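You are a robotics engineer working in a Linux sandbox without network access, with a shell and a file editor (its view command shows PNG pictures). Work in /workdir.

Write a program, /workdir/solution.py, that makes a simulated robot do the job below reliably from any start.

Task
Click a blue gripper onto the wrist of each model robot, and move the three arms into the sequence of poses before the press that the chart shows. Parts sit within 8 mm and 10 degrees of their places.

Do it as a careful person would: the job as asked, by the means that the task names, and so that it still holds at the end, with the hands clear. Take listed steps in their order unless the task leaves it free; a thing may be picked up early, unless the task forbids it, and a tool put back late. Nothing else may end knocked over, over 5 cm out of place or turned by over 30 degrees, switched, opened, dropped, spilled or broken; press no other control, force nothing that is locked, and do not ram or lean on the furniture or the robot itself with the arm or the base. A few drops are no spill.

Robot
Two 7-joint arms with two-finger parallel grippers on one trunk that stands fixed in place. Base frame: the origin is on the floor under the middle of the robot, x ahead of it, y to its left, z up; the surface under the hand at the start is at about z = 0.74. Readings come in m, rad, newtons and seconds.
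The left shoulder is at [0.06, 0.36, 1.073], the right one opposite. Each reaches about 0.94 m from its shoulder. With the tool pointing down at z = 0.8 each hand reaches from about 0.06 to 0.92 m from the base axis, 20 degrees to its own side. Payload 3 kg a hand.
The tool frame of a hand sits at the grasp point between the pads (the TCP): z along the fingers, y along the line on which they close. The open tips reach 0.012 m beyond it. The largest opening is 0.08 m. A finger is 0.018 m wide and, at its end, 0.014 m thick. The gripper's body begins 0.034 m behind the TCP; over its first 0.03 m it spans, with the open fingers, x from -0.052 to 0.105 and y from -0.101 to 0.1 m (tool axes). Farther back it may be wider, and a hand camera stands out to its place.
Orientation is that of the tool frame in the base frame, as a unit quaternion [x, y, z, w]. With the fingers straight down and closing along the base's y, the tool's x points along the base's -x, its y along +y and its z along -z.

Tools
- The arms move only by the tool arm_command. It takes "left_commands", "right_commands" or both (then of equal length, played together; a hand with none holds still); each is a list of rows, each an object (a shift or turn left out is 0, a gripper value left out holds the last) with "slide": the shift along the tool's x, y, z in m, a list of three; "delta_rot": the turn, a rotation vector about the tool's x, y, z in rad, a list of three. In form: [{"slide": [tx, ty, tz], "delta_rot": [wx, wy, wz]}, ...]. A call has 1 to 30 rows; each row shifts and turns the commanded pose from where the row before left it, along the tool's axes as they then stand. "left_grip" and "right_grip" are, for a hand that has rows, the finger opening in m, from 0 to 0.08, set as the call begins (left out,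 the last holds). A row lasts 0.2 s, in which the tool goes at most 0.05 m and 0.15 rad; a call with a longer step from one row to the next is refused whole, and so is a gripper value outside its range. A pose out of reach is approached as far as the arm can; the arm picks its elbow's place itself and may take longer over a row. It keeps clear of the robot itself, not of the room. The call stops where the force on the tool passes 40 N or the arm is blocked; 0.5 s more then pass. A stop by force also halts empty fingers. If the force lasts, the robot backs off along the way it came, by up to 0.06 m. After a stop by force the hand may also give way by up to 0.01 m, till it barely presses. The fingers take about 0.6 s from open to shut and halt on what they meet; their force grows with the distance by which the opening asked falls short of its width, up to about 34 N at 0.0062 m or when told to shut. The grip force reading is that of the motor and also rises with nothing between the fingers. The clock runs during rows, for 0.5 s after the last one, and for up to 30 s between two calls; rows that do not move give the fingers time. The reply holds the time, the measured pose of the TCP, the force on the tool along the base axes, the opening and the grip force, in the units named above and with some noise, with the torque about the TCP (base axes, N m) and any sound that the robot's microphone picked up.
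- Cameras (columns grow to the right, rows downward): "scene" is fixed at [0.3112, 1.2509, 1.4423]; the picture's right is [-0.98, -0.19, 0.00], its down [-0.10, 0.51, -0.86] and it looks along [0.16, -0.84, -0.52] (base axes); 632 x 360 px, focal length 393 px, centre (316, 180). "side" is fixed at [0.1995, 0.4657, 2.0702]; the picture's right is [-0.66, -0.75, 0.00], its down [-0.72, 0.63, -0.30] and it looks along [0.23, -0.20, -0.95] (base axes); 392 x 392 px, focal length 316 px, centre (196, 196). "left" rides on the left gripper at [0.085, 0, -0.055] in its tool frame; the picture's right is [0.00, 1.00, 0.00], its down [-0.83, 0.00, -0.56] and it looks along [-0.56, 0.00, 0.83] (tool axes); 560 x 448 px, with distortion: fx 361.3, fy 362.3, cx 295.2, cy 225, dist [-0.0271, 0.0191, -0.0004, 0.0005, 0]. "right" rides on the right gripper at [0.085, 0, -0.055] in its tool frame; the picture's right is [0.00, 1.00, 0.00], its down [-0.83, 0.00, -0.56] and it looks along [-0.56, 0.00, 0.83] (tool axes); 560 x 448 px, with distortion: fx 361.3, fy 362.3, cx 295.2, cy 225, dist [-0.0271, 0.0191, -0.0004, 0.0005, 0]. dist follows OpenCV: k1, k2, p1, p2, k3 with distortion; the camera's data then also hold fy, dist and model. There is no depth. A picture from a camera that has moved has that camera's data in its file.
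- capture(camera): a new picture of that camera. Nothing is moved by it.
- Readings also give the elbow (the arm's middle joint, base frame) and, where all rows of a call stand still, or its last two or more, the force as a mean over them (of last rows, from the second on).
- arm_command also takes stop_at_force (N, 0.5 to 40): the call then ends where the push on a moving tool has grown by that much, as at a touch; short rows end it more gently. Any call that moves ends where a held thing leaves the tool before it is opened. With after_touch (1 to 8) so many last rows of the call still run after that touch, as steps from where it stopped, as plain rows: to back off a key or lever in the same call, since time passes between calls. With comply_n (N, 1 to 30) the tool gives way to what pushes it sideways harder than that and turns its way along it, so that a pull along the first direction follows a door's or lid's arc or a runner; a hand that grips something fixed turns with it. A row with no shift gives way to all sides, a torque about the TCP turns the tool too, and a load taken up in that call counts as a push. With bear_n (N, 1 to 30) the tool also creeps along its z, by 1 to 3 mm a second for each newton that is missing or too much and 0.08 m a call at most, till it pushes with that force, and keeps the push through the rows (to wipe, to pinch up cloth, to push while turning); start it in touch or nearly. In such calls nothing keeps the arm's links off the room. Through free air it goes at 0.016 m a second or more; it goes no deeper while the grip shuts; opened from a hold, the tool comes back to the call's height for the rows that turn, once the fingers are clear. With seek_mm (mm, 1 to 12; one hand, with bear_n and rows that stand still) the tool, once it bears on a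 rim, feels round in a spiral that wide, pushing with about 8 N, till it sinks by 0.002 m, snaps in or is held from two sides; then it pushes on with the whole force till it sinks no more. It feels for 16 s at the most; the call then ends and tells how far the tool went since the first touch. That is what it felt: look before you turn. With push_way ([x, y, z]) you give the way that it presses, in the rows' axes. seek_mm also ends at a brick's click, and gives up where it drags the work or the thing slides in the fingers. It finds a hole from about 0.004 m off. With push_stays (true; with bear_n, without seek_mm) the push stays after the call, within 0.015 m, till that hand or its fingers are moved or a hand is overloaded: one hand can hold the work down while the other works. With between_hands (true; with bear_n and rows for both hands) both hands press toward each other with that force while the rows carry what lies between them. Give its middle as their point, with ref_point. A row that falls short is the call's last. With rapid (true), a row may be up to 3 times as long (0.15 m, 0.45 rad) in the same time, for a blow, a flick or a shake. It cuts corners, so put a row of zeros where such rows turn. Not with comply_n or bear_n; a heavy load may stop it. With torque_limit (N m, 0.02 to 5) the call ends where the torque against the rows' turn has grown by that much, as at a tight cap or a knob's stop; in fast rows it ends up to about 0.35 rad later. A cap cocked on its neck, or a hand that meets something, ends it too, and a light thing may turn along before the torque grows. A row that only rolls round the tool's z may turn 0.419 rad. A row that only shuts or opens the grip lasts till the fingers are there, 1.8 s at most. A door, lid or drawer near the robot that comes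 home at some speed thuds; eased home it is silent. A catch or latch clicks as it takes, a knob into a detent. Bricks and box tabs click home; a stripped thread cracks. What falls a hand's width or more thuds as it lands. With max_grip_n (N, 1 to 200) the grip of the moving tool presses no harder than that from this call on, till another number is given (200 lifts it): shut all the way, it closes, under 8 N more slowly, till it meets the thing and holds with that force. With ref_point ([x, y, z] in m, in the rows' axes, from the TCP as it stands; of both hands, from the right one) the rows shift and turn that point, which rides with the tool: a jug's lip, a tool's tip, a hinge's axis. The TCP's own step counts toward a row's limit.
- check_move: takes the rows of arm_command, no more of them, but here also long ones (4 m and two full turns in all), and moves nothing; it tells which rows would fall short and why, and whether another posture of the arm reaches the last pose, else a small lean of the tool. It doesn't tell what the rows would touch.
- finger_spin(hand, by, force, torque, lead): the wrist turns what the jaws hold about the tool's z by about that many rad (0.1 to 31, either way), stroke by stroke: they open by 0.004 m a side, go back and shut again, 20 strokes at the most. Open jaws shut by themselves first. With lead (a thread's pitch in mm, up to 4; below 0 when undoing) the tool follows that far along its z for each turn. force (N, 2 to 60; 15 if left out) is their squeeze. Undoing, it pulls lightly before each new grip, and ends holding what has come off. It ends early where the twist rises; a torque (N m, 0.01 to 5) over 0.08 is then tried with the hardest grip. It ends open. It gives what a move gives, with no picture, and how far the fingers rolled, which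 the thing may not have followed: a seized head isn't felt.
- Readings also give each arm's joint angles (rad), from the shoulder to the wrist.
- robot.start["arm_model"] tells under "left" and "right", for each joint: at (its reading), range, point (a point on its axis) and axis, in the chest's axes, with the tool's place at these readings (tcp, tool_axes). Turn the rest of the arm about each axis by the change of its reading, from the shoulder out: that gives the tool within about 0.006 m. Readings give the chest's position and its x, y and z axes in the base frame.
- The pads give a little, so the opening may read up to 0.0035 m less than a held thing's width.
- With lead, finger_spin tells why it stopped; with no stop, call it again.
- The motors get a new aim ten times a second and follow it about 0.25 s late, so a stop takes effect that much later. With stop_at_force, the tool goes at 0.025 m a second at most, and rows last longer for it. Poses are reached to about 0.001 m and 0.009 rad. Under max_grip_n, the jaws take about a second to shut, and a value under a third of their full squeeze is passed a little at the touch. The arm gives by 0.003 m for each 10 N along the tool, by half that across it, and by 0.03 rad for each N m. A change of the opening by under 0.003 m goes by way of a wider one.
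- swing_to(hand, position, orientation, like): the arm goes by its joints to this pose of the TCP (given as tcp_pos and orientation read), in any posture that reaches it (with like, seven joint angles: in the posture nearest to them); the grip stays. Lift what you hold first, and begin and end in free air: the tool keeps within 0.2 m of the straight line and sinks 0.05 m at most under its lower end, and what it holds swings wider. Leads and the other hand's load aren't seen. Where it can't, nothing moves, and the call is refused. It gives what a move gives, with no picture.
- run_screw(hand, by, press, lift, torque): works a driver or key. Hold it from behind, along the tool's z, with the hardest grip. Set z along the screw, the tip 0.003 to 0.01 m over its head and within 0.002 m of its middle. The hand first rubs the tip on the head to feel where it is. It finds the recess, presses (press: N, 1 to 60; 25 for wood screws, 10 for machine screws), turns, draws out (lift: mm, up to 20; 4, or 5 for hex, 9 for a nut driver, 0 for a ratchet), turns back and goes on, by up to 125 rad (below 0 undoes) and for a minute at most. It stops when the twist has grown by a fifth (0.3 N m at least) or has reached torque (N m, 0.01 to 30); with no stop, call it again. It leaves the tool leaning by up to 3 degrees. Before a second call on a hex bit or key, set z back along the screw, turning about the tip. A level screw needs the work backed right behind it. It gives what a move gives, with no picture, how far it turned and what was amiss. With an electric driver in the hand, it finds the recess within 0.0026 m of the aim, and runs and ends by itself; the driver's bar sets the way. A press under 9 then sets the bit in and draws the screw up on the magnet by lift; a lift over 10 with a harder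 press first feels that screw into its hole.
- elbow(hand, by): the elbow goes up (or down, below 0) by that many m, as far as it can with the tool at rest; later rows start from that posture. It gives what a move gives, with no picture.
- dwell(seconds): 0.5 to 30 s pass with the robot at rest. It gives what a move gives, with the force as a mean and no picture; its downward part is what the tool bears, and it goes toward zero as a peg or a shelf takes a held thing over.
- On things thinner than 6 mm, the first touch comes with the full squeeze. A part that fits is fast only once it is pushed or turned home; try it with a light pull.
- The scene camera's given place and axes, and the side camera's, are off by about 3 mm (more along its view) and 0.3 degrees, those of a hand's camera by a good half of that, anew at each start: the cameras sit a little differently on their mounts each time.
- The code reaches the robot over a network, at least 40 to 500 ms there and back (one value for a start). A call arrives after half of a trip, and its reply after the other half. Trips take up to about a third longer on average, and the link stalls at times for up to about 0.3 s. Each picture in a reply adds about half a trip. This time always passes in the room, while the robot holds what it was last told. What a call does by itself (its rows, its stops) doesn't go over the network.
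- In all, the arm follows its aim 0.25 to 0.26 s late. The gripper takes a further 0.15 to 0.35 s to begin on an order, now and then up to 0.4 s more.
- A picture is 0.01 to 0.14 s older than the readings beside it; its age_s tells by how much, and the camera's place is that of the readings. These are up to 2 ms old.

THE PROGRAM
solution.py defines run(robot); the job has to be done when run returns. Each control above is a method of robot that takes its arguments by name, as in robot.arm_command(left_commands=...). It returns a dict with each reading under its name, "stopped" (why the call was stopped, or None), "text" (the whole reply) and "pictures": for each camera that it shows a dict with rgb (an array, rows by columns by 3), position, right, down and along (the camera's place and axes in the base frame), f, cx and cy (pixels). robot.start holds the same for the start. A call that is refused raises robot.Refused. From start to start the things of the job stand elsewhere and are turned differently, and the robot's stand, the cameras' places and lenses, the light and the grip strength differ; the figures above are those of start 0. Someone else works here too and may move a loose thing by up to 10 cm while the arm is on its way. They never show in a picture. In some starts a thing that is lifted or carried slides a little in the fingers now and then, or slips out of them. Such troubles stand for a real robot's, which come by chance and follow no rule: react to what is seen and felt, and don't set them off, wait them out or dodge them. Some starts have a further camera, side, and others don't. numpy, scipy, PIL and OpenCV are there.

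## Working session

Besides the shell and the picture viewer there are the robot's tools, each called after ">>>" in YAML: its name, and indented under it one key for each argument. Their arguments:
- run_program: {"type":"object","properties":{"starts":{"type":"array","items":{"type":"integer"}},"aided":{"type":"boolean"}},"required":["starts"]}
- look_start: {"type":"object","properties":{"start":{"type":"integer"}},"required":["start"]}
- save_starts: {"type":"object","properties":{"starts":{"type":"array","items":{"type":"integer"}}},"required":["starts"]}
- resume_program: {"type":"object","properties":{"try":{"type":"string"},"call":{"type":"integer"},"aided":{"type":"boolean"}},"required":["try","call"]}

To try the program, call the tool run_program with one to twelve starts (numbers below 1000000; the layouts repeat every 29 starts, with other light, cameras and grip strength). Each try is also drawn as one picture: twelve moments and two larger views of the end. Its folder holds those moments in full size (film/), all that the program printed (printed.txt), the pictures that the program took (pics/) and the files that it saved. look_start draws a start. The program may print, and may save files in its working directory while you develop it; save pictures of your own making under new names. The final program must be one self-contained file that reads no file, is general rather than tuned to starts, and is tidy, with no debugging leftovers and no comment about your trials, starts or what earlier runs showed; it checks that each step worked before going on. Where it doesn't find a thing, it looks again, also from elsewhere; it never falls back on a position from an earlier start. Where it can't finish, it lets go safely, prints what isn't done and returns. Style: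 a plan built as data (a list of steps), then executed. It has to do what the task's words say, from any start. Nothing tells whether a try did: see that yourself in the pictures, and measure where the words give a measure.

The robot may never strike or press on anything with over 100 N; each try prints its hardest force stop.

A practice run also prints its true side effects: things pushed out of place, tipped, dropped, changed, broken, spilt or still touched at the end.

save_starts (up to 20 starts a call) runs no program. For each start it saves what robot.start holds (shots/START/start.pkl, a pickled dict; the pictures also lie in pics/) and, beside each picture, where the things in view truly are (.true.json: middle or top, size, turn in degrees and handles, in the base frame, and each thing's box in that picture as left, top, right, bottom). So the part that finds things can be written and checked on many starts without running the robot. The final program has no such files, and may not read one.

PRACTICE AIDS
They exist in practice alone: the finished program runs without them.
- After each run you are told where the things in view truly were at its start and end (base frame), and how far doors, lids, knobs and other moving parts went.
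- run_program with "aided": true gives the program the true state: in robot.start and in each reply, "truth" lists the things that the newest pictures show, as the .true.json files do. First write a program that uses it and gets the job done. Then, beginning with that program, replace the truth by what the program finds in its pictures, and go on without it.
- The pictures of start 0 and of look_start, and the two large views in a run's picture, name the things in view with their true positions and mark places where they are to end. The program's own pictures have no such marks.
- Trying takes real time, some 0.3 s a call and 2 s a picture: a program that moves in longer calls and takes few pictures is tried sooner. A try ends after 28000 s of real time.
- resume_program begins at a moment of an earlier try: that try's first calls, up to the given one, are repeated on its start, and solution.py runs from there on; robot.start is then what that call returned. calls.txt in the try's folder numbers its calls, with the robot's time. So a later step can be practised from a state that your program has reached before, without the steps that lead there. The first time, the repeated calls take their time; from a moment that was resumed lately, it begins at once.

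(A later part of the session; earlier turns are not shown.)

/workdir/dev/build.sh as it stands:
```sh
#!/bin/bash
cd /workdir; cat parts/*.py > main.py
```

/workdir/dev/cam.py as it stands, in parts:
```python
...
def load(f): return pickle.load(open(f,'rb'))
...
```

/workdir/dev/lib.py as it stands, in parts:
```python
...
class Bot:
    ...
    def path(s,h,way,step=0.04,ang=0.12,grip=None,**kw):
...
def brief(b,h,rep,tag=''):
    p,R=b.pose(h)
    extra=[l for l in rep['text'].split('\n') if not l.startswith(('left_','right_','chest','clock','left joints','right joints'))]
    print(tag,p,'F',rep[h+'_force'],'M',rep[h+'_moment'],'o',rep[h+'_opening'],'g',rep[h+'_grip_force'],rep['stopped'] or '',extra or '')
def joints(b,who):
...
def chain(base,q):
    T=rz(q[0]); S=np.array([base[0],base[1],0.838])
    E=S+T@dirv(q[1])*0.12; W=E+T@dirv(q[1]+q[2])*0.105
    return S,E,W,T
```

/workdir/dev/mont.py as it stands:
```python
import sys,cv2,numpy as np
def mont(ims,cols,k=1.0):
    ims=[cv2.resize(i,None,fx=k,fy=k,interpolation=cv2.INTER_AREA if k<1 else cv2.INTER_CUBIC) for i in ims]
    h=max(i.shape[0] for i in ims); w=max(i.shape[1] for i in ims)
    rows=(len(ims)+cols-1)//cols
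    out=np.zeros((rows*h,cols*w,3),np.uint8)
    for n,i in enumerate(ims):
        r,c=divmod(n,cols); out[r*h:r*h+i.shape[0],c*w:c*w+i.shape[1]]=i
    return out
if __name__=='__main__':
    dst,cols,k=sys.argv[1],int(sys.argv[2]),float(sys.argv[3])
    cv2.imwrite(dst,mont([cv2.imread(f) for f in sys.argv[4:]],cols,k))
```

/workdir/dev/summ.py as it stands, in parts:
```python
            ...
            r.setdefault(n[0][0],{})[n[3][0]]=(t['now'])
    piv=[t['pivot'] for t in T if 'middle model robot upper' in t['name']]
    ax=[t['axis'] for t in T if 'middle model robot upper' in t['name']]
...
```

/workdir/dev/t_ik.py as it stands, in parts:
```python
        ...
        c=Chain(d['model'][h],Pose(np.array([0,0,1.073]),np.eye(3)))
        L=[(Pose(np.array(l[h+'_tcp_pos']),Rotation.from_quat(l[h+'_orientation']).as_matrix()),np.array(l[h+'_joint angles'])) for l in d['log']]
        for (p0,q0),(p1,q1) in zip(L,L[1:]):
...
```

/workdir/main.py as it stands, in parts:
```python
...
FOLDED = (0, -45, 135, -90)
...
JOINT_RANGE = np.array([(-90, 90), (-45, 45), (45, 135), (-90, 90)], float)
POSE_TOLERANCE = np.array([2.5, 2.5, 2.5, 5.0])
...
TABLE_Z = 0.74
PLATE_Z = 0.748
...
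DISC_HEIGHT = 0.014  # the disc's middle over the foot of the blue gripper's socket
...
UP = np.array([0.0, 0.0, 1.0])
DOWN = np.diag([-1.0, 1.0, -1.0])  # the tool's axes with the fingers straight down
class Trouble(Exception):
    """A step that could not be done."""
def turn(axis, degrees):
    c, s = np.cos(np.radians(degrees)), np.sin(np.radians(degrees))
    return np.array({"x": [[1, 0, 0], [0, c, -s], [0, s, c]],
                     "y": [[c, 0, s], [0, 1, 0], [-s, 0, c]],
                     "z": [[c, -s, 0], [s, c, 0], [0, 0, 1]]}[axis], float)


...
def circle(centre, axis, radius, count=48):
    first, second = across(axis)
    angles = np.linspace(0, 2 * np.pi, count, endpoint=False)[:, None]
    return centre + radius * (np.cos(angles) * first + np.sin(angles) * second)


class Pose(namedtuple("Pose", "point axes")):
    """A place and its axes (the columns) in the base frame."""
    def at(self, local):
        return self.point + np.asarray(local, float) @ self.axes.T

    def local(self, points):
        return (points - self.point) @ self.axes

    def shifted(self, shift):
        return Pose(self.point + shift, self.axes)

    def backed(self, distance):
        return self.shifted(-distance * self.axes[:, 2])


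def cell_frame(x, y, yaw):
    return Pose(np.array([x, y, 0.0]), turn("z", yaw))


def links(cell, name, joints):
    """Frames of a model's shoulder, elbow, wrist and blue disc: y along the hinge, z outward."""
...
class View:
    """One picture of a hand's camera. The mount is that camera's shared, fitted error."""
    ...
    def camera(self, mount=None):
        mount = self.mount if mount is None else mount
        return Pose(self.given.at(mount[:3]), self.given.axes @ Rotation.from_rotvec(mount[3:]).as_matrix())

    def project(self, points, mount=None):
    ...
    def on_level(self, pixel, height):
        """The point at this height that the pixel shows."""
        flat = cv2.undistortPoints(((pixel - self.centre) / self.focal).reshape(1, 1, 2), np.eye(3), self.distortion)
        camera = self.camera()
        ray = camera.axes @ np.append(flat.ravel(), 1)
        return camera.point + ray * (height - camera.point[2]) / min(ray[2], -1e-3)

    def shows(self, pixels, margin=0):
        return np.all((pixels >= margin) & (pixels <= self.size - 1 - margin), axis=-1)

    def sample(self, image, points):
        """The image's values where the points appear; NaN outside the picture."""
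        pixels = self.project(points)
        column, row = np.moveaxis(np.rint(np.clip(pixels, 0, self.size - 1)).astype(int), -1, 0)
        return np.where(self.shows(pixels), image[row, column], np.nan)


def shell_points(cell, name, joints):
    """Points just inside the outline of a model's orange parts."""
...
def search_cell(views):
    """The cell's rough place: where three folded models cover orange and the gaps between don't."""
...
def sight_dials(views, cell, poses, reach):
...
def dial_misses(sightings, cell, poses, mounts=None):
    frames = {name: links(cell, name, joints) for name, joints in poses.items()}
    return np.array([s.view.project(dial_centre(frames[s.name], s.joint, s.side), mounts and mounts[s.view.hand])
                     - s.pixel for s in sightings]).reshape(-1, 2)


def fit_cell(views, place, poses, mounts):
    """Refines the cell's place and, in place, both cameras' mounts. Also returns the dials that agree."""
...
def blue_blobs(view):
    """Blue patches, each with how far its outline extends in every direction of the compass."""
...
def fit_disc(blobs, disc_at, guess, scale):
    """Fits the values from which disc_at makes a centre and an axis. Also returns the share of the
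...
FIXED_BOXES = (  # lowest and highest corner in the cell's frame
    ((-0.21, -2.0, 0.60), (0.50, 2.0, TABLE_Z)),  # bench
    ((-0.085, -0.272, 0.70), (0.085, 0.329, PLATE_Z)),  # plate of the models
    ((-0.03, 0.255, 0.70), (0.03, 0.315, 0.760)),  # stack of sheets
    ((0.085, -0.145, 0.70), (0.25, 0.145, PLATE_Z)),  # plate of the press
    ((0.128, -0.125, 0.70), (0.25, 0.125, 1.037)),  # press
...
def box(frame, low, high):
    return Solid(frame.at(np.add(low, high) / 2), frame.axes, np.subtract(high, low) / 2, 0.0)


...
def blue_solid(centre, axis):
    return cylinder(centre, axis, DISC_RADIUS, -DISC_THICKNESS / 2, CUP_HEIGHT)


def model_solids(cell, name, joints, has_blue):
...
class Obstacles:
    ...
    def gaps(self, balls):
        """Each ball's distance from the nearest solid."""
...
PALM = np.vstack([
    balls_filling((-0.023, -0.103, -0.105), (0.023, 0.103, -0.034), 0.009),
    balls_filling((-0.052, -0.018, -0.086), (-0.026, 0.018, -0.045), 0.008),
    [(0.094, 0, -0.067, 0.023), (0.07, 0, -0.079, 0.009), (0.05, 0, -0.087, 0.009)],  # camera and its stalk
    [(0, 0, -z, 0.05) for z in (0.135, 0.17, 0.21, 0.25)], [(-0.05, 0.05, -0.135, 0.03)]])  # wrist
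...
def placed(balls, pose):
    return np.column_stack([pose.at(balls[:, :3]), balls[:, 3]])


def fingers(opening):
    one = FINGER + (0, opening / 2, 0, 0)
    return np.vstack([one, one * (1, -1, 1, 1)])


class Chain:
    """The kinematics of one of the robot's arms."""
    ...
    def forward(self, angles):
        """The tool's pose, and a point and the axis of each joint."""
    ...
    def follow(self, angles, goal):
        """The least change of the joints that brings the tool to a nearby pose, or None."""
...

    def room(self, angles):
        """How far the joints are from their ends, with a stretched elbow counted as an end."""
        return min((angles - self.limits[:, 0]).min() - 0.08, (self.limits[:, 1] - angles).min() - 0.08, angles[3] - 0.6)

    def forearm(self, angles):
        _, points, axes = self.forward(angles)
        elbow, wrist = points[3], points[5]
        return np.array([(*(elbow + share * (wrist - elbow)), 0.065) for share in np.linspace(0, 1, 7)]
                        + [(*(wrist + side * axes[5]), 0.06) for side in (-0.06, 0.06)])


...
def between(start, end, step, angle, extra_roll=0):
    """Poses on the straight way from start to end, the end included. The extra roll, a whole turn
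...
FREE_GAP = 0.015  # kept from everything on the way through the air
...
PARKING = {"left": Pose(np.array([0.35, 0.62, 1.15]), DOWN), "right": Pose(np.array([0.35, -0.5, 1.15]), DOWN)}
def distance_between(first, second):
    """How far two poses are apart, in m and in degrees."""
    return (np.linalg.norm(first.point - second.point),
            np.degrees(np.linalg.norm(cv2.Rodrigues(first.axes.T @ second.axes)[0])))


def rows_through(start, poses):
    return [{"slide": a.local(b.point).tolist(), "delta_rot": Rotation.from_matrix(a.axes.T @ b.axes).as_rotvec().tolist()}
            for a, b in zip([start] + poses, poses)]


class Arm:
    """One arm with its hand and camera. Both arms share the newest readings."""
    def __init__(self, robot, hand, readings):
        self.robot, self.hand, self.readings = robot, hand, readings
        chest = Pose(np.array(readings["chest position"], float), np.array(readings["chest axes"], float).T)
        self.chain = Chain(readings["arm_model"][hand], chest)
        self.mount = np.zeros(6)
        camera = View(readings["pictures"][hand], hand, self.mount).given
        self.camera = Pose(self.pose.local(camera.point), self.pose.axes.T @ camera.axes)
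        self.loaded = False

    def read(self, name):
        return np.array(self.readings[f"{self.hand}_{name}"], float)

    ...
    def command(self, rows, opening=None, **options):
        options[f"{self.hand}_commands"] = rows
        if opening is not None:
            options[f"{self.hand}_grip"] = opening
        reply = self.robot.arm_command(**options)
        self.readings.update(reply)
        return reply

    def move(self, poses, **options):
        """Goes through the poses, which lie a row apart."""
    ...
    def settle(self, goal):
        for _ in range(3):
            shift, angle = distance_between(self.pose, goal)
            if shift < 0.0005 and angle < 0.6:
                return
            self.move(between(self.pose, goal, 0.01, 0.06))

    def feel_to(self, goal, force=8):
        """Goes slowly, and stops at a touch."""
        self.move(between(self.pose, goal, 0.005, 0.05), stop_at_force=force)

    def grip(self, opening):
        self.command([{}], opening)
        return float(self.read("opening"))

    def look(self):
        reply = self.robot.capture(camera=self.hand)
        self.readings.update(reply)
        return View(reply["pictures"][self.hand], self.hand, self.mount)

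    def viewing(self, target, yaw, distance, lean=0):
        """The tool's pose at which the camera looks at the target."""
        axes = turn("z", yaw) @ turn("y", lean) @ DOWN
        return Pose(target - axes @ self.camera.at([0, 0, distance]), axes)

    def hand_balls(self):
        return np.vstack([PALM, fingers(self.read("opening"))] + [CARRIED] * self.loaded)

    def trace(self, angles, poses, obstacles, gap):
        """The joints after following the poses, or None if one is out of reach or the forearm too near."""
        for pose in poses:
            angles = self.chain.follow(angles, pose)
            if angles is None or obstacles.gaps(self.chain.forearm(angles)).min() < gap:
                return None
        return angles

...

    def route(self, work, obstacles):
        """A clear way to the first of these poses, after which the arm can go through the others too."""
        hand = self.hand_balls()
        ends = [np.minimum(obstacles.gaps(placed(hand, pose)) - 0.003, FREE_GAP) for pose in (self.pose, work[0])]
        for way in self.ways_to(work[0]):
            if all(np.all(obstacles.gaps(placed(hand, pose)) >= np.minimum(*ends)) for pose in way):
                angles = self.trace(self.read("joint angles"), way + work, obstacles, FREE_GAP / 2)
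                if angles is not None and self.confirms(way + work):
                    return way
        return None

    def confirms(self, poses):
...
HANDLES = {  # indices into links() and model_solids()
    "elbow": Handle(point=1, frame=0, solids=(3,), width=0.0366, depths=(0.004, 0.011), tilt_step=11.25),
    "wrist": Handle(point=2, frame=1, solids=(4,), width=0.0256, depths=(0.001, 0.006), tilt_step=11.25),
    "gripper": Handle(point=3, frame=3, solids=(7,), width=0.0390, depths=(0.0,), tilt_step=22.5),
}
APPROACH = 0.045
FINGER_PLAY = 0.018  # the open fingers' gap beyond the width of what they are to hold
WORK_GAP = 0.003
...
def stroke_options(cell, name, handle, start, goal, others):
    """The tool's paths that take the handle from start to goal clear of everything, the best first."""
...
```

```bash
cd /workdir; python3 - <<'E'
p='parts/40_arm.py'; s=open(p).read()
s=s.replace('''    def route(self, work, obstacles):
        """A clear way to the first of these poses, after which the arm can go through the others too."""
        hand = self.hand_balls()
''','''    def route(self, work, obstacles):
        """A clear way to the first of these poses, after which the arm can go through the others too."""
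        if not all(map(self.chain.may_reach, work)):
            return None
        hand = self.hand_balls()
''')
s=s.replace('''                angles = self.trace(self.read("joint angles"), way + work, obstacles, FREE_GAP / 2)
                if angles is not None and self.confirms(way + work):
                    return way
''','''                if self.trace(self.read("joint angles"), way + work, obstacles, FREE_GAP / 2) is not None:
                    return way
''')
open(p,'w').write(s)
p='parts/30_space.py'; s=open(p).read()
s=s.replace('''    def room(self, angles):''','''    def may_reach(self, pose):
        return np.linalg.norm(pose.at(self.tool.local(self.points[6])) - self.points[1]) < 0.82

    def room(self, angles):''')
open(p,'w').write(s)
E
cat > parts/27_find.py <<'E'
Disc = namedtuple("Disc", "centre axis")  # the axis points from the socket to the cups


def patch_at(view, point, radius):
    """The blue patches whose middle lies within this distance of the line of sight to the point."""
    pixel, scale = view.project(point), view.focal[0] / max(view.camera().local(point)[2], 1e-3)
    return [blob for blob in blue_blobs(view) if np.linalg.norm(blob.middle - pixel) < radius * scale]


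def standing_disc(blob, height):
    """The gripper that this patch shows if it stands upright with its disc at this height, else None."""
    guess = blob.view.on_level(blob.middle, height)
    place, share = fit_disc([blob], lambda xy: (np.append(xy, height), UP), guess[:2], 0.001)
    return Disc(np.append(place, height), UP) if share > 0.6 else None


def held_disc(view, tool, opening):
    """The gripper between the fingers, in the tool's frame, or None."""
    hidden = np.zeros(view.blue.shape, np.uint8)
    for side in (-1, 1):
        pad = [(x, side * y, z) for x in (-0.011, 0.011) for y in (opening / 2 - 0.001, opening / 2 + 0.014)
               for z in (-0.012, 0.014)]
        cv2.fillConvexPoly(hidden, cv2.convexHull(view.project(tool.at(pad)).astype(np.int32)), 1)
    view.blue, view.blueness = view.blue & (hidden == 0), view.blueness * (hidden == 0)
    blobs = patch_at(view, tool.point, 0.025)
    if not blobs:
        return None

    def local_disc(values):
        return Disc(np.array([values[0], 0, values[1]]), turn("y", values[2]) @ -UP)

    def disc_at(values):
        centre, axis = local_disc(values)
        return tool.at(centre), tool.axes @ axis

    blob = max(blobs, key=lambda blob: blob.area)
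    values, share = max((fit_disc([blob], disc_at, (0, 0, tilt), np.array([0.001, 0.001, 2])) for tilt in (0, -25, 25)),
                        key=lambda fit: fit[1])
    return local_disc(values) if share > 0.5 else None


def likely_poses(views, cell, name):
    """The poses on a coarse grid in which the model covers the most orange."""
    grid = [(*joints, 0) for joints in itertools.product(*(np.arange(low, high + 1, 11.25) for low, high in JOINT_RANGE[:3]))]
    points = np.array([shell_points(cell, name, joints) for joints in grid])
    score = sum(np.nansum(view.sample(view.body, points), axis=1) for view in views)
    return [grid[index] for index in np.argsort(-score)[:10]]


def fit_arm(views, cell, name, guess):
    """Turn, shoulder and elbow from the dials on elbow and wrist, or None if they aren't near the guess."""
    def misses(values):
        return np.append(dial_misses(sightings, cell, {name: (*values, 0)}), 0.01 * (values - guess[:3]))

    joints = np.array(guess[:3], float)
    for reach in (0.016, 0.005):
        sightings = [s for s in sight_dials(views, cell, {name: (*joints, 0)}, reach) if s.joint > 0]
        joints = least_squares(misses, joints, loss="soft_l1").x
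    errors = np.linalg.norm(dial_misses(sightings, cell, {name: (*joints, 0)}), axis=1)
    agreeing = [s.joint for s, error in zip(sightings, errors) if error < 2.5]
    return joints if agreeing.count(1) >= 1 and agreeing.count(2) >= 2 else None


def fit_wrist(views, cell, name, joints):
    """The wrist's angle from the blue gripper on it, or None if none is seen there."""
    def disc_at(values):
        disc = links(cell, name, (*joints, values[0]))[3]
        return disc.point, disc.axes[:, 2]

    wrist = links(cell, name, (*joints, 0))[2].point
    blobs = [max(near, key=lambda blob: blob.area) for near in (patch_at(view, wrist, 0.05) for view in views) if near]
    if not blobs:
        return None
    guess = min(range(-90, 91, 5), key=lambda angle: sum(
        np.linalg.norm(blob.view.project(disc_at([angle])[0]) - blob.middle) for blob in blobs))
    values, share = fit_disc(blobs, disc_at, [guess], 2.0)
    return values[0] if share > 0.4 else None


E
cat > parts/60_job.py <<'E'
# ---------------------------------------------------------------------------------------------
# The steps
# ---------------------------------------------------------------------------------------------

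OVERVIEWS = ((("left", (0.42, 0.36, 1.25)), ("right", (0.42, -0.15, 1.25))),
             (("left", (0.50, 0.55, 1.25)), ("right", (0.50, 0.05, 1.25))),
             (("left", (0.32, 0.20, 1.30)), ("right", (0.32, -0.30, 1.30))))
DIAL_VIEWS = {"left": ((0.3, -70), (0.1, 0), (0.1, 70), (0.2, -100), (0.25, 0), (-0.05, 100)),
              "right": ((-0.3, 0), (-0.3, 80), (-0.25, 160), (-0.1, -70), (-0.2, 40), (-0.35, 110))}
BENCH_VIEWS = (((0.05, -0.33), 90), ((0.05, -0.25), 0), ((0.15, -0.3), 140), ((-0.1, -0.1), 0), ((0.05, -0.55), -90),
               ((0.05, -0.1), 90), ((0.05, 0.1), -90), ((-0.1, 0.2), 0), ((0.05, 0.35), -90))
PICK_OPENING = 0.06
HOVER = 0.03

Option = namedtuple("Option", "arm work detail")


class Job:
    def __init__(self, robot):
        readings = dict(robot.start)
        self.arms = [Arm(robot, hand, readings) for hand in ("left", "right")]  # the one at work comes first
        self.cell = None
        self.poses = dict.fromkeys(CHART, FOLDED)
        self.fitted = set()
        self.loose = []

    # Getting about

    def arm(self, hand):
        return next(arm for arm in self.arms if arm.hand == hand)

    def solids(self, without=None):
        if self.cell is None:
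            return [box(cell_frame(0, 0, 0), (0.2, -2, 0), (2, 2, 1.08))]
        return ([box(self.cell, *corners) for corners in FIXED_BOXES]
                + [blue_solid(*disc) for disc in self.loose if disc is not without]
                + [solid for name, joints in self.poses.items() if name is not without
                   for solid in model_solids(self.cell, name, joints, name in self.fitted)])

    def go(self, options):
        """Brings a hand to where the first feasible option begins, with the other hand out of the way."""
        obstacles = Obstacles(self.solids())
        for option in options:
            way = option.arm.route(option.work, obstacles)
            if way is None:
                continue
            self.arms.sort(key=lambda arm: arm is not option.arm)
            self.park(self.arms[1])
            if option.arm.confirms(way + option.work):
                option.arm.move(way)
                return option
        return None

    def park(self, arm):
        if distance_between(arm.pose, PARKING[arm.hand])[0] > 0.02:
            way = arm.route([PARKING[arm.hand]], Obstacles(self.solids()))
            if way is None:
                raise Trouble(f"the {arm.hand} hand has no clear way back")
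            arm.move(way)

    def view_from(self, options):
        option = self.go(options)
        return [option.arm.look()] if option else []

    def view_of(self, target, yaw, distance):
        return self.view_from(Option(arm, [arm.viewing(target, yaw, distance, lean)], None)
                              for arm in list(self.arms) for lean in (0, -15))

    # Finding things

    def find_models(self):
        views = []
        for stations in OVERVIEWS:
            for hand, point in stations:
                views += self.view_from([Option(self.arm(hand), [Pose(np.array(point), turn("y", 15) @ DOWN)], None)])
            place = search_cell(views)
            if place is not None:
                break
        else:
            raise Trouble("no row of three folded model robots is in sight")
        self.cell = cell_frame(*place)
        for batch in (slice(0, 3), slice(3, 6)):
            for hand in ("right", "left"):
                for y, yaw in DIAL_VIEWS[hand][batch]:
                    pose = Pose(self.cell.at([0, y, 1.11]), self.cell.axes @ turn("z", yaw) @ DOWN)
                    views += self.view_from([Option(self.arm(hand), [pose], None)])
            self.cell, sightings = fit_cell(views, place, self.poses, {arm.hand: arm.mount for arm in self.arms})
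            if (all(any(s.name == name and s.joint == 2 for s in sightings) for name in CHART)
                    and all(sum(s.view.hand == arm.hand for s in sightings) >= 5 for arm in self.arms)):
                for view in reversed(views):
                    self.note_loose(view)
                return
        raise Trouble("too few of the models' dials are where those of folded models would be")

    def floor_at(self, point):
        x, y, _ = self.cell.local(point)
        tops = [high[2] for low, high in FIXED_BOXES[:4] if low[0] < x < high[0] and low[1] < y < high[1]]
        return max(tops, default=TABLE_Z)

    def discs_in(self, view):
        found = (standing_disc(blob, self.floor_at(view.on_level(blob.middle, PLATE_Z)) + DISC_HEIGHT)
                 for blob in blue_blobs(view))
        return [disc for disc in found if disc]

    def note_loose(self, view):
        for disc in self.discs_in(view):
            if all(np.linalg.norm(disc.centre - known.centre) > 0.03 for known in self.loose):
                self.loose.append(disc)

    def find_loose(self):
        for (x, y), yaw in BENCH_VIEWS:
            if len(self.loose) >= len(CHART) - len(self.fitted):
                return
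            for view in self.view_of(self.cell.at([x, y, TABLE_Z]), yaw, 0.53):
                self.note_loose(view)
        if not self.loose:
            raise Trouble("no loose blue gripper is in sight")

    def measure(self, name):
        """Reads the model's joints from both sides, and from further places till they are clear."""
        guess, views = self.poses[name], []
        middle = np.mean([frame.point for frame in links(self.cell, name, guess)], axis=0)
        for yaw in (90, -90, 55, -55, 125, -125):
            views += self.view_of(np.append(middle[:2], 0.92), guess[0] + yaw, 0.3)
            if len(views) < 2:
                continue
            joints = fit_arm(views, self.cell, name, guess)
            if joints is None:
                fits = (fit_arm(views, self.cell, name, pose) for pose in likely_poses(views, self.cell, name))
                joints = next((fit for fit in fits if fit is not None), None)
            if joints is not None:
                wrist = fit_wrist(views, self.cell, name, joints)
                if wrist is not None:
                    self.poses[name] = np.append(joints, wrist)
                    return
        raise Trouble(f"model {name} and a gripper on its wrist can't be made out")

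    # Fitting the grippers

    def upright_options(self, arms, centre, held, solids, opening, height):
        """Ways to come down on a place so that the held disc, given in the tool's frame, ends level there."""
        obstacles, hand, ranked = Obstacles(solids[1:]), np.vstack([PALM, fingers(opening)]), []
        level = DOWN @ turn("y", np.degrees(np.arctan2(held.axis[0], -held.axis[2])))
        for yaw in range(-165, 181, 15):
            axes = turn("z", yaw) @ level
            pose = Pose(centre - axes @ held.centre, axes)
            work = [pose.shifted(lift * UP) for lift in np.linspace(height, 0, 4)]
            gap = min(obstacles.gaps(placed(hand, pose)).min() for pose in work)
            if gap > WORK_GAP:
                ranked.append((min(gap, 0.012), work))
        return [Option(arm, work, None) for arm in arms for _, work in
                sorted(ranked, key=lambda entry: 2e-5 * distance_between(arm.pose, entry[1][0])[1] - entry[0])]

    def seat(self, name):
        return links(self.cell, name, self.poses[name])[3].point

    def pick(self, arms):
        """Lifts a loose gripper with one of these arms, and returns that arm, or None if they reach none."""
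        discs = sorted(self.loose, key=lambda disc: -disc.centre[1])
        option = self.go(option._replace(detail=disc) for disc in discs for option in self.upright_options(
            arms, disc.centre + 0.001 * UP, CENTRED, self.solids(disc), PICK_OPENING, 0.08))
        if option is None:
            return None
        arm, grasp, disc = option.arm, option.work[-1], option.detail
        arm.grip(PICK_OPENING)
        for height in (0.08, HOVER):
            arm.feel_to(grasp.shifted(height * UP))
            seen = [d for d in self.discs_in(arm.look()) if np.linalg.norm(d.centre - disc.centre) < 0.008]
            if not seen:
                raise Trouble("the gripper is no longer where it was seen")
            grasp, disc = grasp.shifted(seen[0].centre - disc.centre), seen[0]
        arm.settle(grasp.shifted(HOVER * UP))
        arm.feel_to(grasp)
        arm.settle(grasp)
        if abs(arm.grip(0) - HANDLES["gripper"].width) > 0.004:
            raise Trouble("the fingers missed the gripper")
        self.loose = [other for other in self.loose if other is not option.detail]
        arm.loaded = True
        arm.move(between(arm.pose, grasp.shifted(0.04 * UP), 0.01, 0.05))
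        return arm

    def in_hand(self, arm):
        held = held_disc(arm.look(), arm.pose, float(arm.read("opening")))
        if held is None:
            raise Trouble("no gripper is seen between the fingers")
        return held

    def hover_over(self, arm, centre, solids):
        """Brings the held gripper level over a place. Returns the tool's pose that would put it there."""
        for _ in range(4):
            held = self.in_hand(arm)
            options = self.upright_options([arm], centre, held, solids, PICK_OPENING, HOVER)
            if np.linalg.norm(arm.pose.at(held.centre) - centre - HOVER * UP) < 0.0015 and (arm.pose.axes @ held.axis)[2] > 0.998:
                return arm.pose.shifted(centre - arm.pose.at(held.centre))
            option = self.go(options)
            if option is None:
                raise Trouble("the held gripper can't be brought to its place")
            arm.settle(option.work[0])
        raise Trouble("the gripper keeps sliding in the fingers")

    def lower(self, arm, goal, force):
        """Lowers the held gripper to just beyond the goal, till it meets this force."""
        arm.settle(goal.shifted(0.015 * UP))
        poses = between(arm.pose, goal.shifted(-0.004 * UP), 0.002, 0.05)
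        return arm.command(rows_through(arm.pose, poses), stop_at_force=force)

    def release(self, arm):
        arm.grip(PICK_OPENING)
        arm.loaded = False
        arm.feel_to(arm.pose.shifted(APPROACH * UP))

    def put_down(self, arm, takers):
        """Stands the held gripper on a free spot of the bench that one of these arms reaches."""
        obstacles = Obstacles(self.solids())
        for x, y in itertools.product((-0.15, -0.05, 0.05), (-0.2, -0.26, -0.33, -0.4, -0.1)):
            centre = self.cell.at([x, y, TABLE_Z + DISC_HEIGHT])
            if Obstacles(self.solids()[1:]).gaps(np.append(centre, 0.045)[None])[0] > 0 and all(
                    any(option.arm.route(option.work, obstacles) for option in
                        self.upright_options(arms, centre, CENTRED, self.solids(), PICK_OPENING, 0.08))
                    for arms in ([arm], takers)):
                self.lower(arm, self.hover_over(arm, centre, self.solids()), 4)
                self.release(arm)
                self.loose.append(Disc(centre, UP))
                return
        raise Trouble("there is no free spot on the bench")

    def fetch(self, name):
        """An arm that reaches the model, with a gripper in its hand. The other arm may pass one over."""
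        obstacles = Obstacles(self.solids())
        takers = [arm for arm in self.arms if any(arm.route(option.work, obstacles) for option in self.upright_options(
            [arm], self.seat(name), CENTRED, self.solids(), PICK_OPENING, HOVER))]
        self.find_loose()
        arm = self.pick(takers)
        if arm is None:
            helper = self.pick([arm for arm in self.arms if arm not in takers])
            if helper is not None:
                self.put_down(helper, takers)
                arm = self.pick(takers)
        if arm is None:
            raise Trouble("no loose gripper can be reached")
        return arm

    def click_on(self, arm, name):
        goal = self.hover_over(arm, self.seat(name), self.solids())
        reply = self.lower(arm, goal, 14)
        if "snap" not in reply["text"]:
            raise Trouble("the gripper did not click home")
        self.fitted.add(name)
        self.release(arm)

    def fit_gripper(self, name):
        for _ in range(8):
            try:
                self.click_on(next((arm for arm in self.arms if arm.loaded), None) or self.fetch(name), name)
                break
            except Trouble as trouble:
                print(f"Gripper for {name}: {trouble}.")
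                self.recover()
        else:
            raise Trouble("the gripper could not be fitted")
        self.measure(name)

    def recover(self):
        arm = self.arms[0]
        arm.loaded = arm.loaded and arm.grip(0) > 0.02
        if not arm.loaded:
            arm.grip(PICK_OPENING)
            self.loose = []
        arm.feel_to(arm.pose.shifted(HOVER * UP))

    # Posing the models

    def stroke(self, name, handle, goal):
        start = self.poses[name]
        strokes = stroke_options(self.cell, name, handle, start, goal, self.solids(name))
        option = self.go(Option(arm, [poses[0].backed(APPROACH)] + poses + [poses[-1].backed(APPROACH)], poses)
                         for arm in list(self.arms) for poses, _ in strokes)
        if option is None:
            raise Trouble(f"no clear grasp moves model {name} on")
        arm, poses = option.arm, option.detail
        arm.grip(handle.width + FINGER_PLAY)
        arm.settle(option.work[0])
        try:
            arm.feel_to(poses[0])
            arm.settle(poses[0])
            if abs(arm.grip(0) - handle.width) > 0.004:
                raise Trouble("the fingers missed their hold")
            self.poses[name] = goal
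            arm.move(poses[1:], stop_at_force=25)
        except Trouble as trouble:
            print(f"Moving {name}: {trouble}.")
        arm.grip(handle.width + FINGER_PLAY)
        arm.feel_to(arm.pose.backed(APPROACH))

    def move_model(self, name, handle, goal):
        for _ in range(5):
            self.stroke(name, HANDLES[handle], goal)
            self.measure(name)
            off = np.abs(self.poses[name] - goal) > POSE_TOLERANCE
            if not off.any():
                self.poses[name] = goal
                return
            handle = "gripper" if off[3] else "wrist" if off[2] else "elbow"
        raise Trouble(f"model {name} stays at {np.round(self.poses[name])}")

    def check_model(self, name):
        self.measure(name)
        if np.any(np.abs(self.poses[name] - CHART[name]) > POSE_TOLERANCE):
            raise Trouble(f"model {name} stands at {np.round(self.poses[name])}")

    def clear_hands(self):
        for arm in self.arms:
            if arm.loaded:
                self.put_down(arm, [arm])
            self.park(arm)


CENTRED = Disc(np.zeros(3), -UP)

E
cat > parts/70_plan.py <<'E'

# ---------------------------------------------------------------------------------------------
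# The plan
# ---------------------------------------------------------------------------------------------

Step = namedtuple("Step", "title action arguments")

STROKES = {  # what the hand holds, and the pose to which it takes the model
    "A": (("elbow", (90, -45, 135, -90)), ("gripper", (90, -45, 135, -45)), ("gripper", (90, -45, 135, 0)),
          ("elbow", (90, 0, 135, 0)), ("elbow", CHART["A"])),
    "B": (("gripper", (0, -45, 90, 0)), ("gripper", (0, -45, 45, 90)), ("wrist", (0, -45, 90, 90)),
          ("elbow", CHART["B"])),
    "C": (("elbow", (-90, -45, 135, -90)), ("gripper", CHART["C"])),
}


def build_plan():
    plan = [Step("find the model robots", Job.find_models, ())]
    plan += [Step(f"click a blue gripper onto model {name}", Job.fit_gripper, (name,)) for name in CHART]
    plan += [Step(f"move model {name} by its {handle} to {goal}", Job.move_model, (name, handle, goal))
             for name in CHART for handle, goal in STROKES[name]]
    plan += [Step(f"check model {name} against the chart", Job.check_model, (name,)) for name in CHART]
    return plan


def run(robot):
    job, plan = Job(robot), build_plan()
    while plan:
        try:
            plan[0].action(job, *plan[0].arguments)
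        except (Trouble, robot.Refused) as trouble:
            print(f"Stopped: {trouble}. Not done: " + "; ".join(step.title for step in plan) + ".")
            break
        plan.pop(0)
    try:
        job.clear_hands()
    except (Trouble, robot.Refused) as trouble:
        print(f"Not done: move the hands clear ({trouble}).")
        return
    if not plan:
        print("All three models carry a blue gripper and stand as the chart shows.")
E
cat > dev/mock.py <<'E'
"""Offline kinematic mock: planning only, vision replaced by truth."""
import sys,pickle,json,time,glob; sys.path.insert(0,'/workdir')
import main as M
from main import *
np.set_printoptions(precision=3,suppress=True,linewidth=200)
class Refused(Exception): pass
class Fake:
    Refused=Refused
    def __init__(s,n):
        s.start=pickle.load(open(f'/workdir/shots/{n}/start.pkl','rb'))
        ch=Pose(np.array(s.start['chest position']),np.array(s.start['chest axes']).T)
        s.ch={h:Chain(s.start['arm_model'][h],ch) for h in('left','right')}
        s.q={h:np.array(s.start[h+'_joint angles']) for h in s.ch}
        s.p={h:Pose(np.array(s.start[h+'_tcp_pos']),Rotation.from_quat(s.start[h+'_orientation']).as_matrix()) for h in s.ch}
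        s.o={h:0.08 for h in s.ch}; s.width=0.038; s.rows=0; s.calls=0; s.room=9
    def rep(s):
        r={'stopped':None,'text':'snap'}
        for h in s.ch: r.update({h+'_tcp_pos':s.p[h].point,h+'_orientation':Rotation.from_matrix(s.p[h].axes).as_quat(),h+'_joint angles':s.q[h],h+'_opening':s.o[h]})
        return r
    def arm_command(s,**k):
        s.calls+=1
        for h in s.ch:
            if h+'_grip' in k: s.o[h]=k[h+'_grip'] or s.width
            for r in k.get(h+'_commands',[]):
                s.rows+=1; sl=np.array(r.get('slide',[0,0,0])); w=np.array(r.get('delta_rot',[0,0,0]))
                assert np.linalg.norm(sl)<=0.05 and np.linalg.norm(w)<=0.15,(sl,w)
                p=Pose(s.p[h].at(sl),s.p[h].axes@Rotation.from_rotvec(w).as_matrix())
                room=s.ch[h].room; s.ch[h].room=lambda a:room(a)+0.08
                q=s.ch[h].follow(s.q[h],p); s.ch[h].room=room
                if q is None: print('   IK FAIL',h,p.point); return s.rep()
                s.q[h],s.p[h]=q,p; s.room=min(s.room,room(q))
        return s.rep()
    def check_move(s,**k): return {'text':'every row is in reach'}
def truth(n):
    G={};B=None
    for f in glob.glob(f'/workdir/shots/{n}/pics/*.true.json'):
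        for t in json.load(open(f))['things']:
            if 'gripper' in t['name']: G[tuple(t['centre'][:2])]=1
            if 'middle model robot upper' in t['name']: B=t['pivot']
    return B,[np.array([*g,0.754]) for g in G]
def sim(n,jit=None):
    B,G=truth(n); rb=Fake(n); log=[]
    if len(G)<3: log.append('only%d'%len(G)); G+= [np.array([B[0]+dx,B[1]-0.52,0.754]) for dx in (0,0.1)][:3-len(G)]
    if jit: G=jit(B,G)
    class J(Job):
        def find_models(s):
            M.search_cell=lambda v:np.array([B[0],B[1],0])
            class S:
                def __init__(x,n,h): x.name,x.joint,x.view=n,2,x; x.hand=h
            def fc(v,p,po,m): log.append('views%d'%len(v)); return cell_frame(*p),[S(n,h) for n in 'ABC'*2 for h in('left','right')]
            M.fit_cell=fc; Job.find_models(s)
        def discs_in(s,v): return [Disc(g,UP) for g in G]
        def in_hand(s,a):
            G[:]=[g for g in G if np.linalg.norm(g[:2]-a.pose.point[:2])>0.01 or a.pose.point[2]>0.85]; return CENTRED
        def put_down(s,a,t): Job.put_down(s,a,t); G.append(s.loose[-1].centre); log.append('relay')
        def click_on(s,a,n): Job.click_on(s,a,n); log.append(n+a.hand[0]+'%d'%np.degrees(np.arctan2(-a.pose.axes[1,0],-a.pose.axes[0,0])))
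        def stroke(s,n,h,g):
            rb.width=h.width; Job.stroke(s,n,h,g); log.append(s.arms[0].hand[0])
        def measure(s,n):
            M.fit_arm=lambda v,c,n,g:np.array(g[:3],float); M.fit_wrist=lambda *a:s.poses[n][3]
            Job.measure(s,n)
    Arm.look=lambda s:None
    plan=build_plan(); job=J(rb); t=time.process_time()
    try:
        for st in plan: getattr(job,st.action.__name__)(*st.arguments)
        job.clear_hands(); res='ok'
    except Trouble as e: res=f'FAIL {st.title}: {e}'
    return f'{n} B{B[:2]} {res} '+' '.join(log)+f' rows{rb.rows} calls{rb.calls} cpu{time.process_time()-t:.0f} room{rb.room:.2f}'
if __name__=='__main__':
    from multiprocessing import Pool
    N=[int(a) for a in sys.argv[1:]] or range(29)
    with Pool() as p:
        for r in p.imap(sim,N): print(r,flush=True)
E
dev/build.sh; nproc; export OMP_NUM_THREADS=1 OPENBLAS_NUM_THREADS=1; time python3 dev/mock.py 0 1 4 6
```

```text
2
0 B[0.45, 0.215] FAIL move model B by its gripper to (0, -45, 90, 0): no clear grasp moves model B on views8 Al75 Br0 Cr29 l l l l l rows1457 calls118 cpu29 room0.04
1 B[0.45, 0.465] FAIL click a blue gripper onto model C: the gripper could not be fitted views8 Al-150 Bl-134 rows702 calls69 cpu10 room0.04
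4 B[0.6, 0.115] FAIL move model A by its elbow to (90, -45, 135, -90): the right hand has no clear way back views8 relay Al-89 Bl-134 Cr0 r rows919 calls84 cpu9 room0.03
6 B[0.5, 0.165] ok views8 relay Al-29 Br-120 Cr-44 l l l l l l l l l l l rows2548 calls205 cpu40 room-0.00
Gripper for C: no loose gripper can be reached.
Gripper for C: no loose gripper can be reached.
Gripper for C: no loose gripper can be reached.
Gripper for C: no loose gripper can be reached.
Gripper for C: no loose gripper can be reached.
Gripper for C: no loose gripper can be reached.
Gripper for C: no loose gripper can be reached.
Gripper for C: no loose gripper can be reached.
real	0m59.670s
user	1m28.084s
sys	0m0.143s
```

```bash
cd /workdir; cat > dev/why.py <<'E'
import sys; sys.path.insert(0,'/workdir/dev')
import mock; from mock import *
from collections import Counter
n=int(sys.argv[1])
LOG=[]
def trace(self,angles,poses,obstacles,gap):
    for i,pose in enumerate(poses):
        a=self.chain.follow(angles,pose)
        if a is None:
            room=self.chain.room; self.chain.room=lambda a:1; b=self.chain.follow(angles,pose); self.chain.room=room
            if b is None: w='ik'
            else:
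                m=np.minimum(b-self.chain.limits[:,0],self.chain.limits[:,1]-b); w='j%d'%(m.argmin()+1) if m.min()<0.08 else 'stretch'
            LOG.append((self.hand,w,len(poses)-i)); return None
        angles=a
        g=obstacles.gaps(self.chain.forearm(angles))
        if g.min()<gap: LOG.append((self.hand,'forearm%d'%g.argmin(),len(poses)-i)); return None
    return angles
Arm.trace=trace
go=Job.go
def go2(s,options):
    LOG.clear(); options=list(options); r=go(s,options)
    if r is None or '-v' in sys.argv: print('go',None if r is None else (r.arm.hand,r.work[0].point,r.arm.read('joint angles').round(1)),len(options),Counter((a,b) for a,b,c in LOG).most_common(6),*([(a.hand,a.read('joint angles').round(1)) for a in s.arms] if r is None else []))
    return r
Job.go=go2
park=Job.park
def park2(s,a):
    LOG.clear()
    try: park(s,a)
    except Trouble: print('park',a.hand,a.pose.point,a.read('joint angles').round(1),LOG); raise
Job.park=park2
print(sim(n))
E
export OMP_NUM_THREADS=1 OPENBLAS_NUM_THREADS=1; (python3 dev/why.py 0 -v | cut -c1-230 | tail -22) & (python3 dev/why.py 1 | head -2;  python3 dev/why.py 4) | cut -c1-400 ; wait
```

```text
go None 6 [(('left', 'forearm6'), 3), (('left', 'j7'), 3)] ('left', array([ 0.5, -0.6, -0.8,  2.4, -0.5,  1.3, -1.6])) ('right', array([-0.6, -0.8,  0.1,  2.5,  0.1,  1.4, -0.5]))
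go None 0 [] ('left', array([ 0.5, -0.6, -0.8,  2.4, -0.5,  1.3, -1.6])) ('right', array([-0.6, -0.8,  0.1,  2.5,  0.1,  1.4, -0.5]))
go None 72 [(('left', 'j7'), 66), (('left', 'forearm8'), 44), (('left', 'ik'), 17), (('left', 'stretch'), 5)] ('left', array([ 0.7,  0. , -0.5,  2. ,  0. ,  1.2,  1.5])) ('right', array([-0.7, -0.8,  0.2,  2.5,  0.1,  1.4, -0.6]))
park right [0.6   0.221 0.971] [ 0.2  1.3  1.4  1.  -1.2  1.4 -3.5] [('right', 'j7', 32), ('right', 'j7', 38), ('right', 'j7', 54), ('right', 'j7', 60)]
4 B[0.6, 0.115] FAIL move model A by its elbow to (90, -45, 135, -90): the right hand has no clear way back views8 relay Al-89 Bl-134 Cr0 r rows919 calls84 cpu10 room0.03
go ('right', array([ 0.435, -0.143,  0.835]), array([-0.5,  0.3,  0.9,  2.6, -0.6,  0.4,  0.4])) 46 []
go ('right', array([0.47 , 0.015, 0.992]), array([-1.3, -0.3,  2. ,  2.1,  0.3,  0.9, -0. ])) 24 []
go ('right', array([ 0.439, -0.07 ,  1.112]), array([-1.3,  0.5,  2.1,  2.2, -0.5,  1.3, -0.5])) 4 []
go ('right', array([0.439, 0.1  , 1.112]), array([-0.3,  0.9,  1.7,  1.7, -0.9,  1.6, -3.2])) 4 []
go ('left', array([0.375, 0.415, 0.971]), array([ 0.1, -0.5, -0.3,  2.8, -0.2,  1. , -0. ])) 20 [(('right', 'j7'), 3)]
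go ('left', array([0.533, 0.405, 1.112]), array([ 0.7, -0.3, -0.7,  2.2, -0.2,  1.2, -3. ])) 4 []
go ('left', array([0.367, 0.403, 1.112]), array([-0.1, -0.8, -0.1,  2.7, -0.1,  1.3, -0.1])) 4 []
go ('left', array([0.45 , 0.418, 1.003]), array([-0.6, -0.4,  0.6,  2.7, -0.2,  0.8,  1.7])) 14 []
go ('left', array([0.533, 0.412, 1.112]), array([ 0. , -0.2, -0.1,  2.2, -0. ,  1.2, -3.2])) 4 []
go ('left', array([0.367, 0.41 , 1.112]), array([-0.5, -0.8,  0.3,  2.7,  0.2,  1.3, -0.4])) 4 []
go ('left', array([0.45 , 0.446, 0.992]), array([-1.1, -0.7,  1.1,  2.7,  0.3,  0.8,  1.2])) 14 []
go ('left', array([0.533, 0.415, 1.112]), array([-0.6, -0.3,  0.5,  2.2,  0.1,  1.2, -3.4])) 4 []
go ('left', array([0.367, 0.413, 1.112]), array([-1.1, -1.1,  0.7,  2.6,  0.6,  1.5, -0.8])) 4 []
go ('left', array([0.45 , 0.311, 0.968]), array([-0.9, -0.7,  1.2,  2.6,  0.3,  0.9, -1.6])) 26 []
go ('left', array([0.533, 0.46 , 1.112]), array([-0.8, -0.3,  0.6,  2.2,  0.2,  1.2, -3.5])) 4 []
go ('left', array([0.367, 0.458, 1.112]), array([-1.3, -1.1,  0.7,  2.6,  0.6,  1.5, -0.9])) 4 []
go ('left', array([0.45 , 0.394, 1.01 ]), array([-1.4, -1.6,  1.3,  2.6,  1.1,  1.5,  0.7])) 68 []
go ('left', array([0.58 , 0.48 , 1.084]), array([-2.2, -0.3,  1.9,  1.9,  0.2,  1.4, -3.5])) 4 []
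go None 4 [(('left', 'j1'), 9), (('left', 'j7'), 9)] ('left', array([-2.2, -0.3,  1.9,  1.9,  0.2,  1.4, -3.5])) ('right', array([-2.6,  1.1,  2.5,  2.5, -0.6,  1.6,  0.2]))
go ('left', array([0.519, 0.432, 1.112]), array([-2.2,  0.5,  2.2,  2.2, -0.5,  1.3, -3.5])) 4 []
go None 6 [(('left', 'j7'), 12), (('left', 'j3'), 12), (('right', 'j3'), 12)] ('left', array([-2.2,  0.5,  2.2,  2.2, -0.5,  1.3, -3.5])) ('right', array([-2.6,  1.1,  2.5,  2.5, -0.6,  1.6,  0.2]))
0 B[0.45, 0.215] FAIL move model B by its gripper to (0, -45, 90, 0): no clear grasp moves model B on views8 Al75 Br0 Cr29 l l l l l rows1457 calls118 cpu33 room0.04
```

```bash
cd /workdir; cat > dev/t_arm.py <<'E'
import sys,pickle; sys.path.insert(0,'.'); sys.path.insert(0,'dev')
from main import *
from mont import mont
np.set_printoptions(precision=3,suppress=True,linewidth=200)
ims=[]
for n in (0,2,3,5,7,9):
    st=pickle.load(open(f'shots/{n}/start.pkl','rb'))
    for cam in ('side',):
        if cam not in st['pictures']: continue
        v=View(st['pictures'][cam],cam,np.zeros(6)); k=2
        im=cv2.resize(st['pictures'][cam]['rgb'][...,::-1],None,fx=k,fy=k,interpolation=cv2.INTER_CUBIC)
        for h in('left','right'):
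            a=Arm(None,h,st); t,P,A=a.chain.forward(a.read('joint angles'))
            if n==0: print(h,P,A,t.local(P[5:]))
            e,w=P[3],P[5]
            B=np.array([(*w,0.06),(*(w+0.075*A[5]),0.06),(*P[6],0.055),(*e,0.065)])
            for b in B:
                c=v.project(b[:3]); r=b[3]*v.focal[0]/v.camera().local(b[:3])[2]
                cv2.circle(im,tuple(((c+.5)*k).astype(int)),int(r*k),(0,255,255),1)
        ims.append(im)
cv2.imwrite('v/a.png',mont(ims[:2],2,1))
E
python3 dev/t_arm.py
```

```text
left [[0.06  0.36  1.073]
 [0.06  0.36  1.073]
 [0.061 0.359 1.389]
 [0.139 0.332 1.389]
 [0.509 0.204 1.417]
 [0.509 0.204 1.417]
 [0.593 0.175 1.31 ]] [[ 0.     0.    -1.   ]
 [ 0.248  0.969  0.   ]
 [-0.005  0.001 -1.   ]
 [ 0.329  0.944 -0.   ]
 [-0.935  0.326  0.139]
 [ 0.329  0.944 -0.   ]
 [-0.     0.001  1.   ]] [[ 0.083  0.029 -0.207]
 [-0.     0.    -0.1  ]]
right [[ 0.06  -0.36   1.073]
 [ 0.06  -0.36   1.073]
 [-0.083 -0.366  1.355]
 [-0.01  -0.356  1.392]
 [ 0.376 -0.313  1.331]
 [ 0.376 -0.313  1.331]
 [ 0.463 -0.304  1.223]] [[ 0.     0.     1.   ]
 [-0.04   0.999  0.   ]
 [-0.452 -0.018  0.892]
 [-0.116  0.992 -0.039]
 [ 0.928  0.095 -0.36 ]
 [-0.101  0.995  0.   ]
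 [-0.002  0.    -1.   ]] [[ 0.088 -0.009 -0.207]
 [-0.    -0.    -0.1  ]]
```

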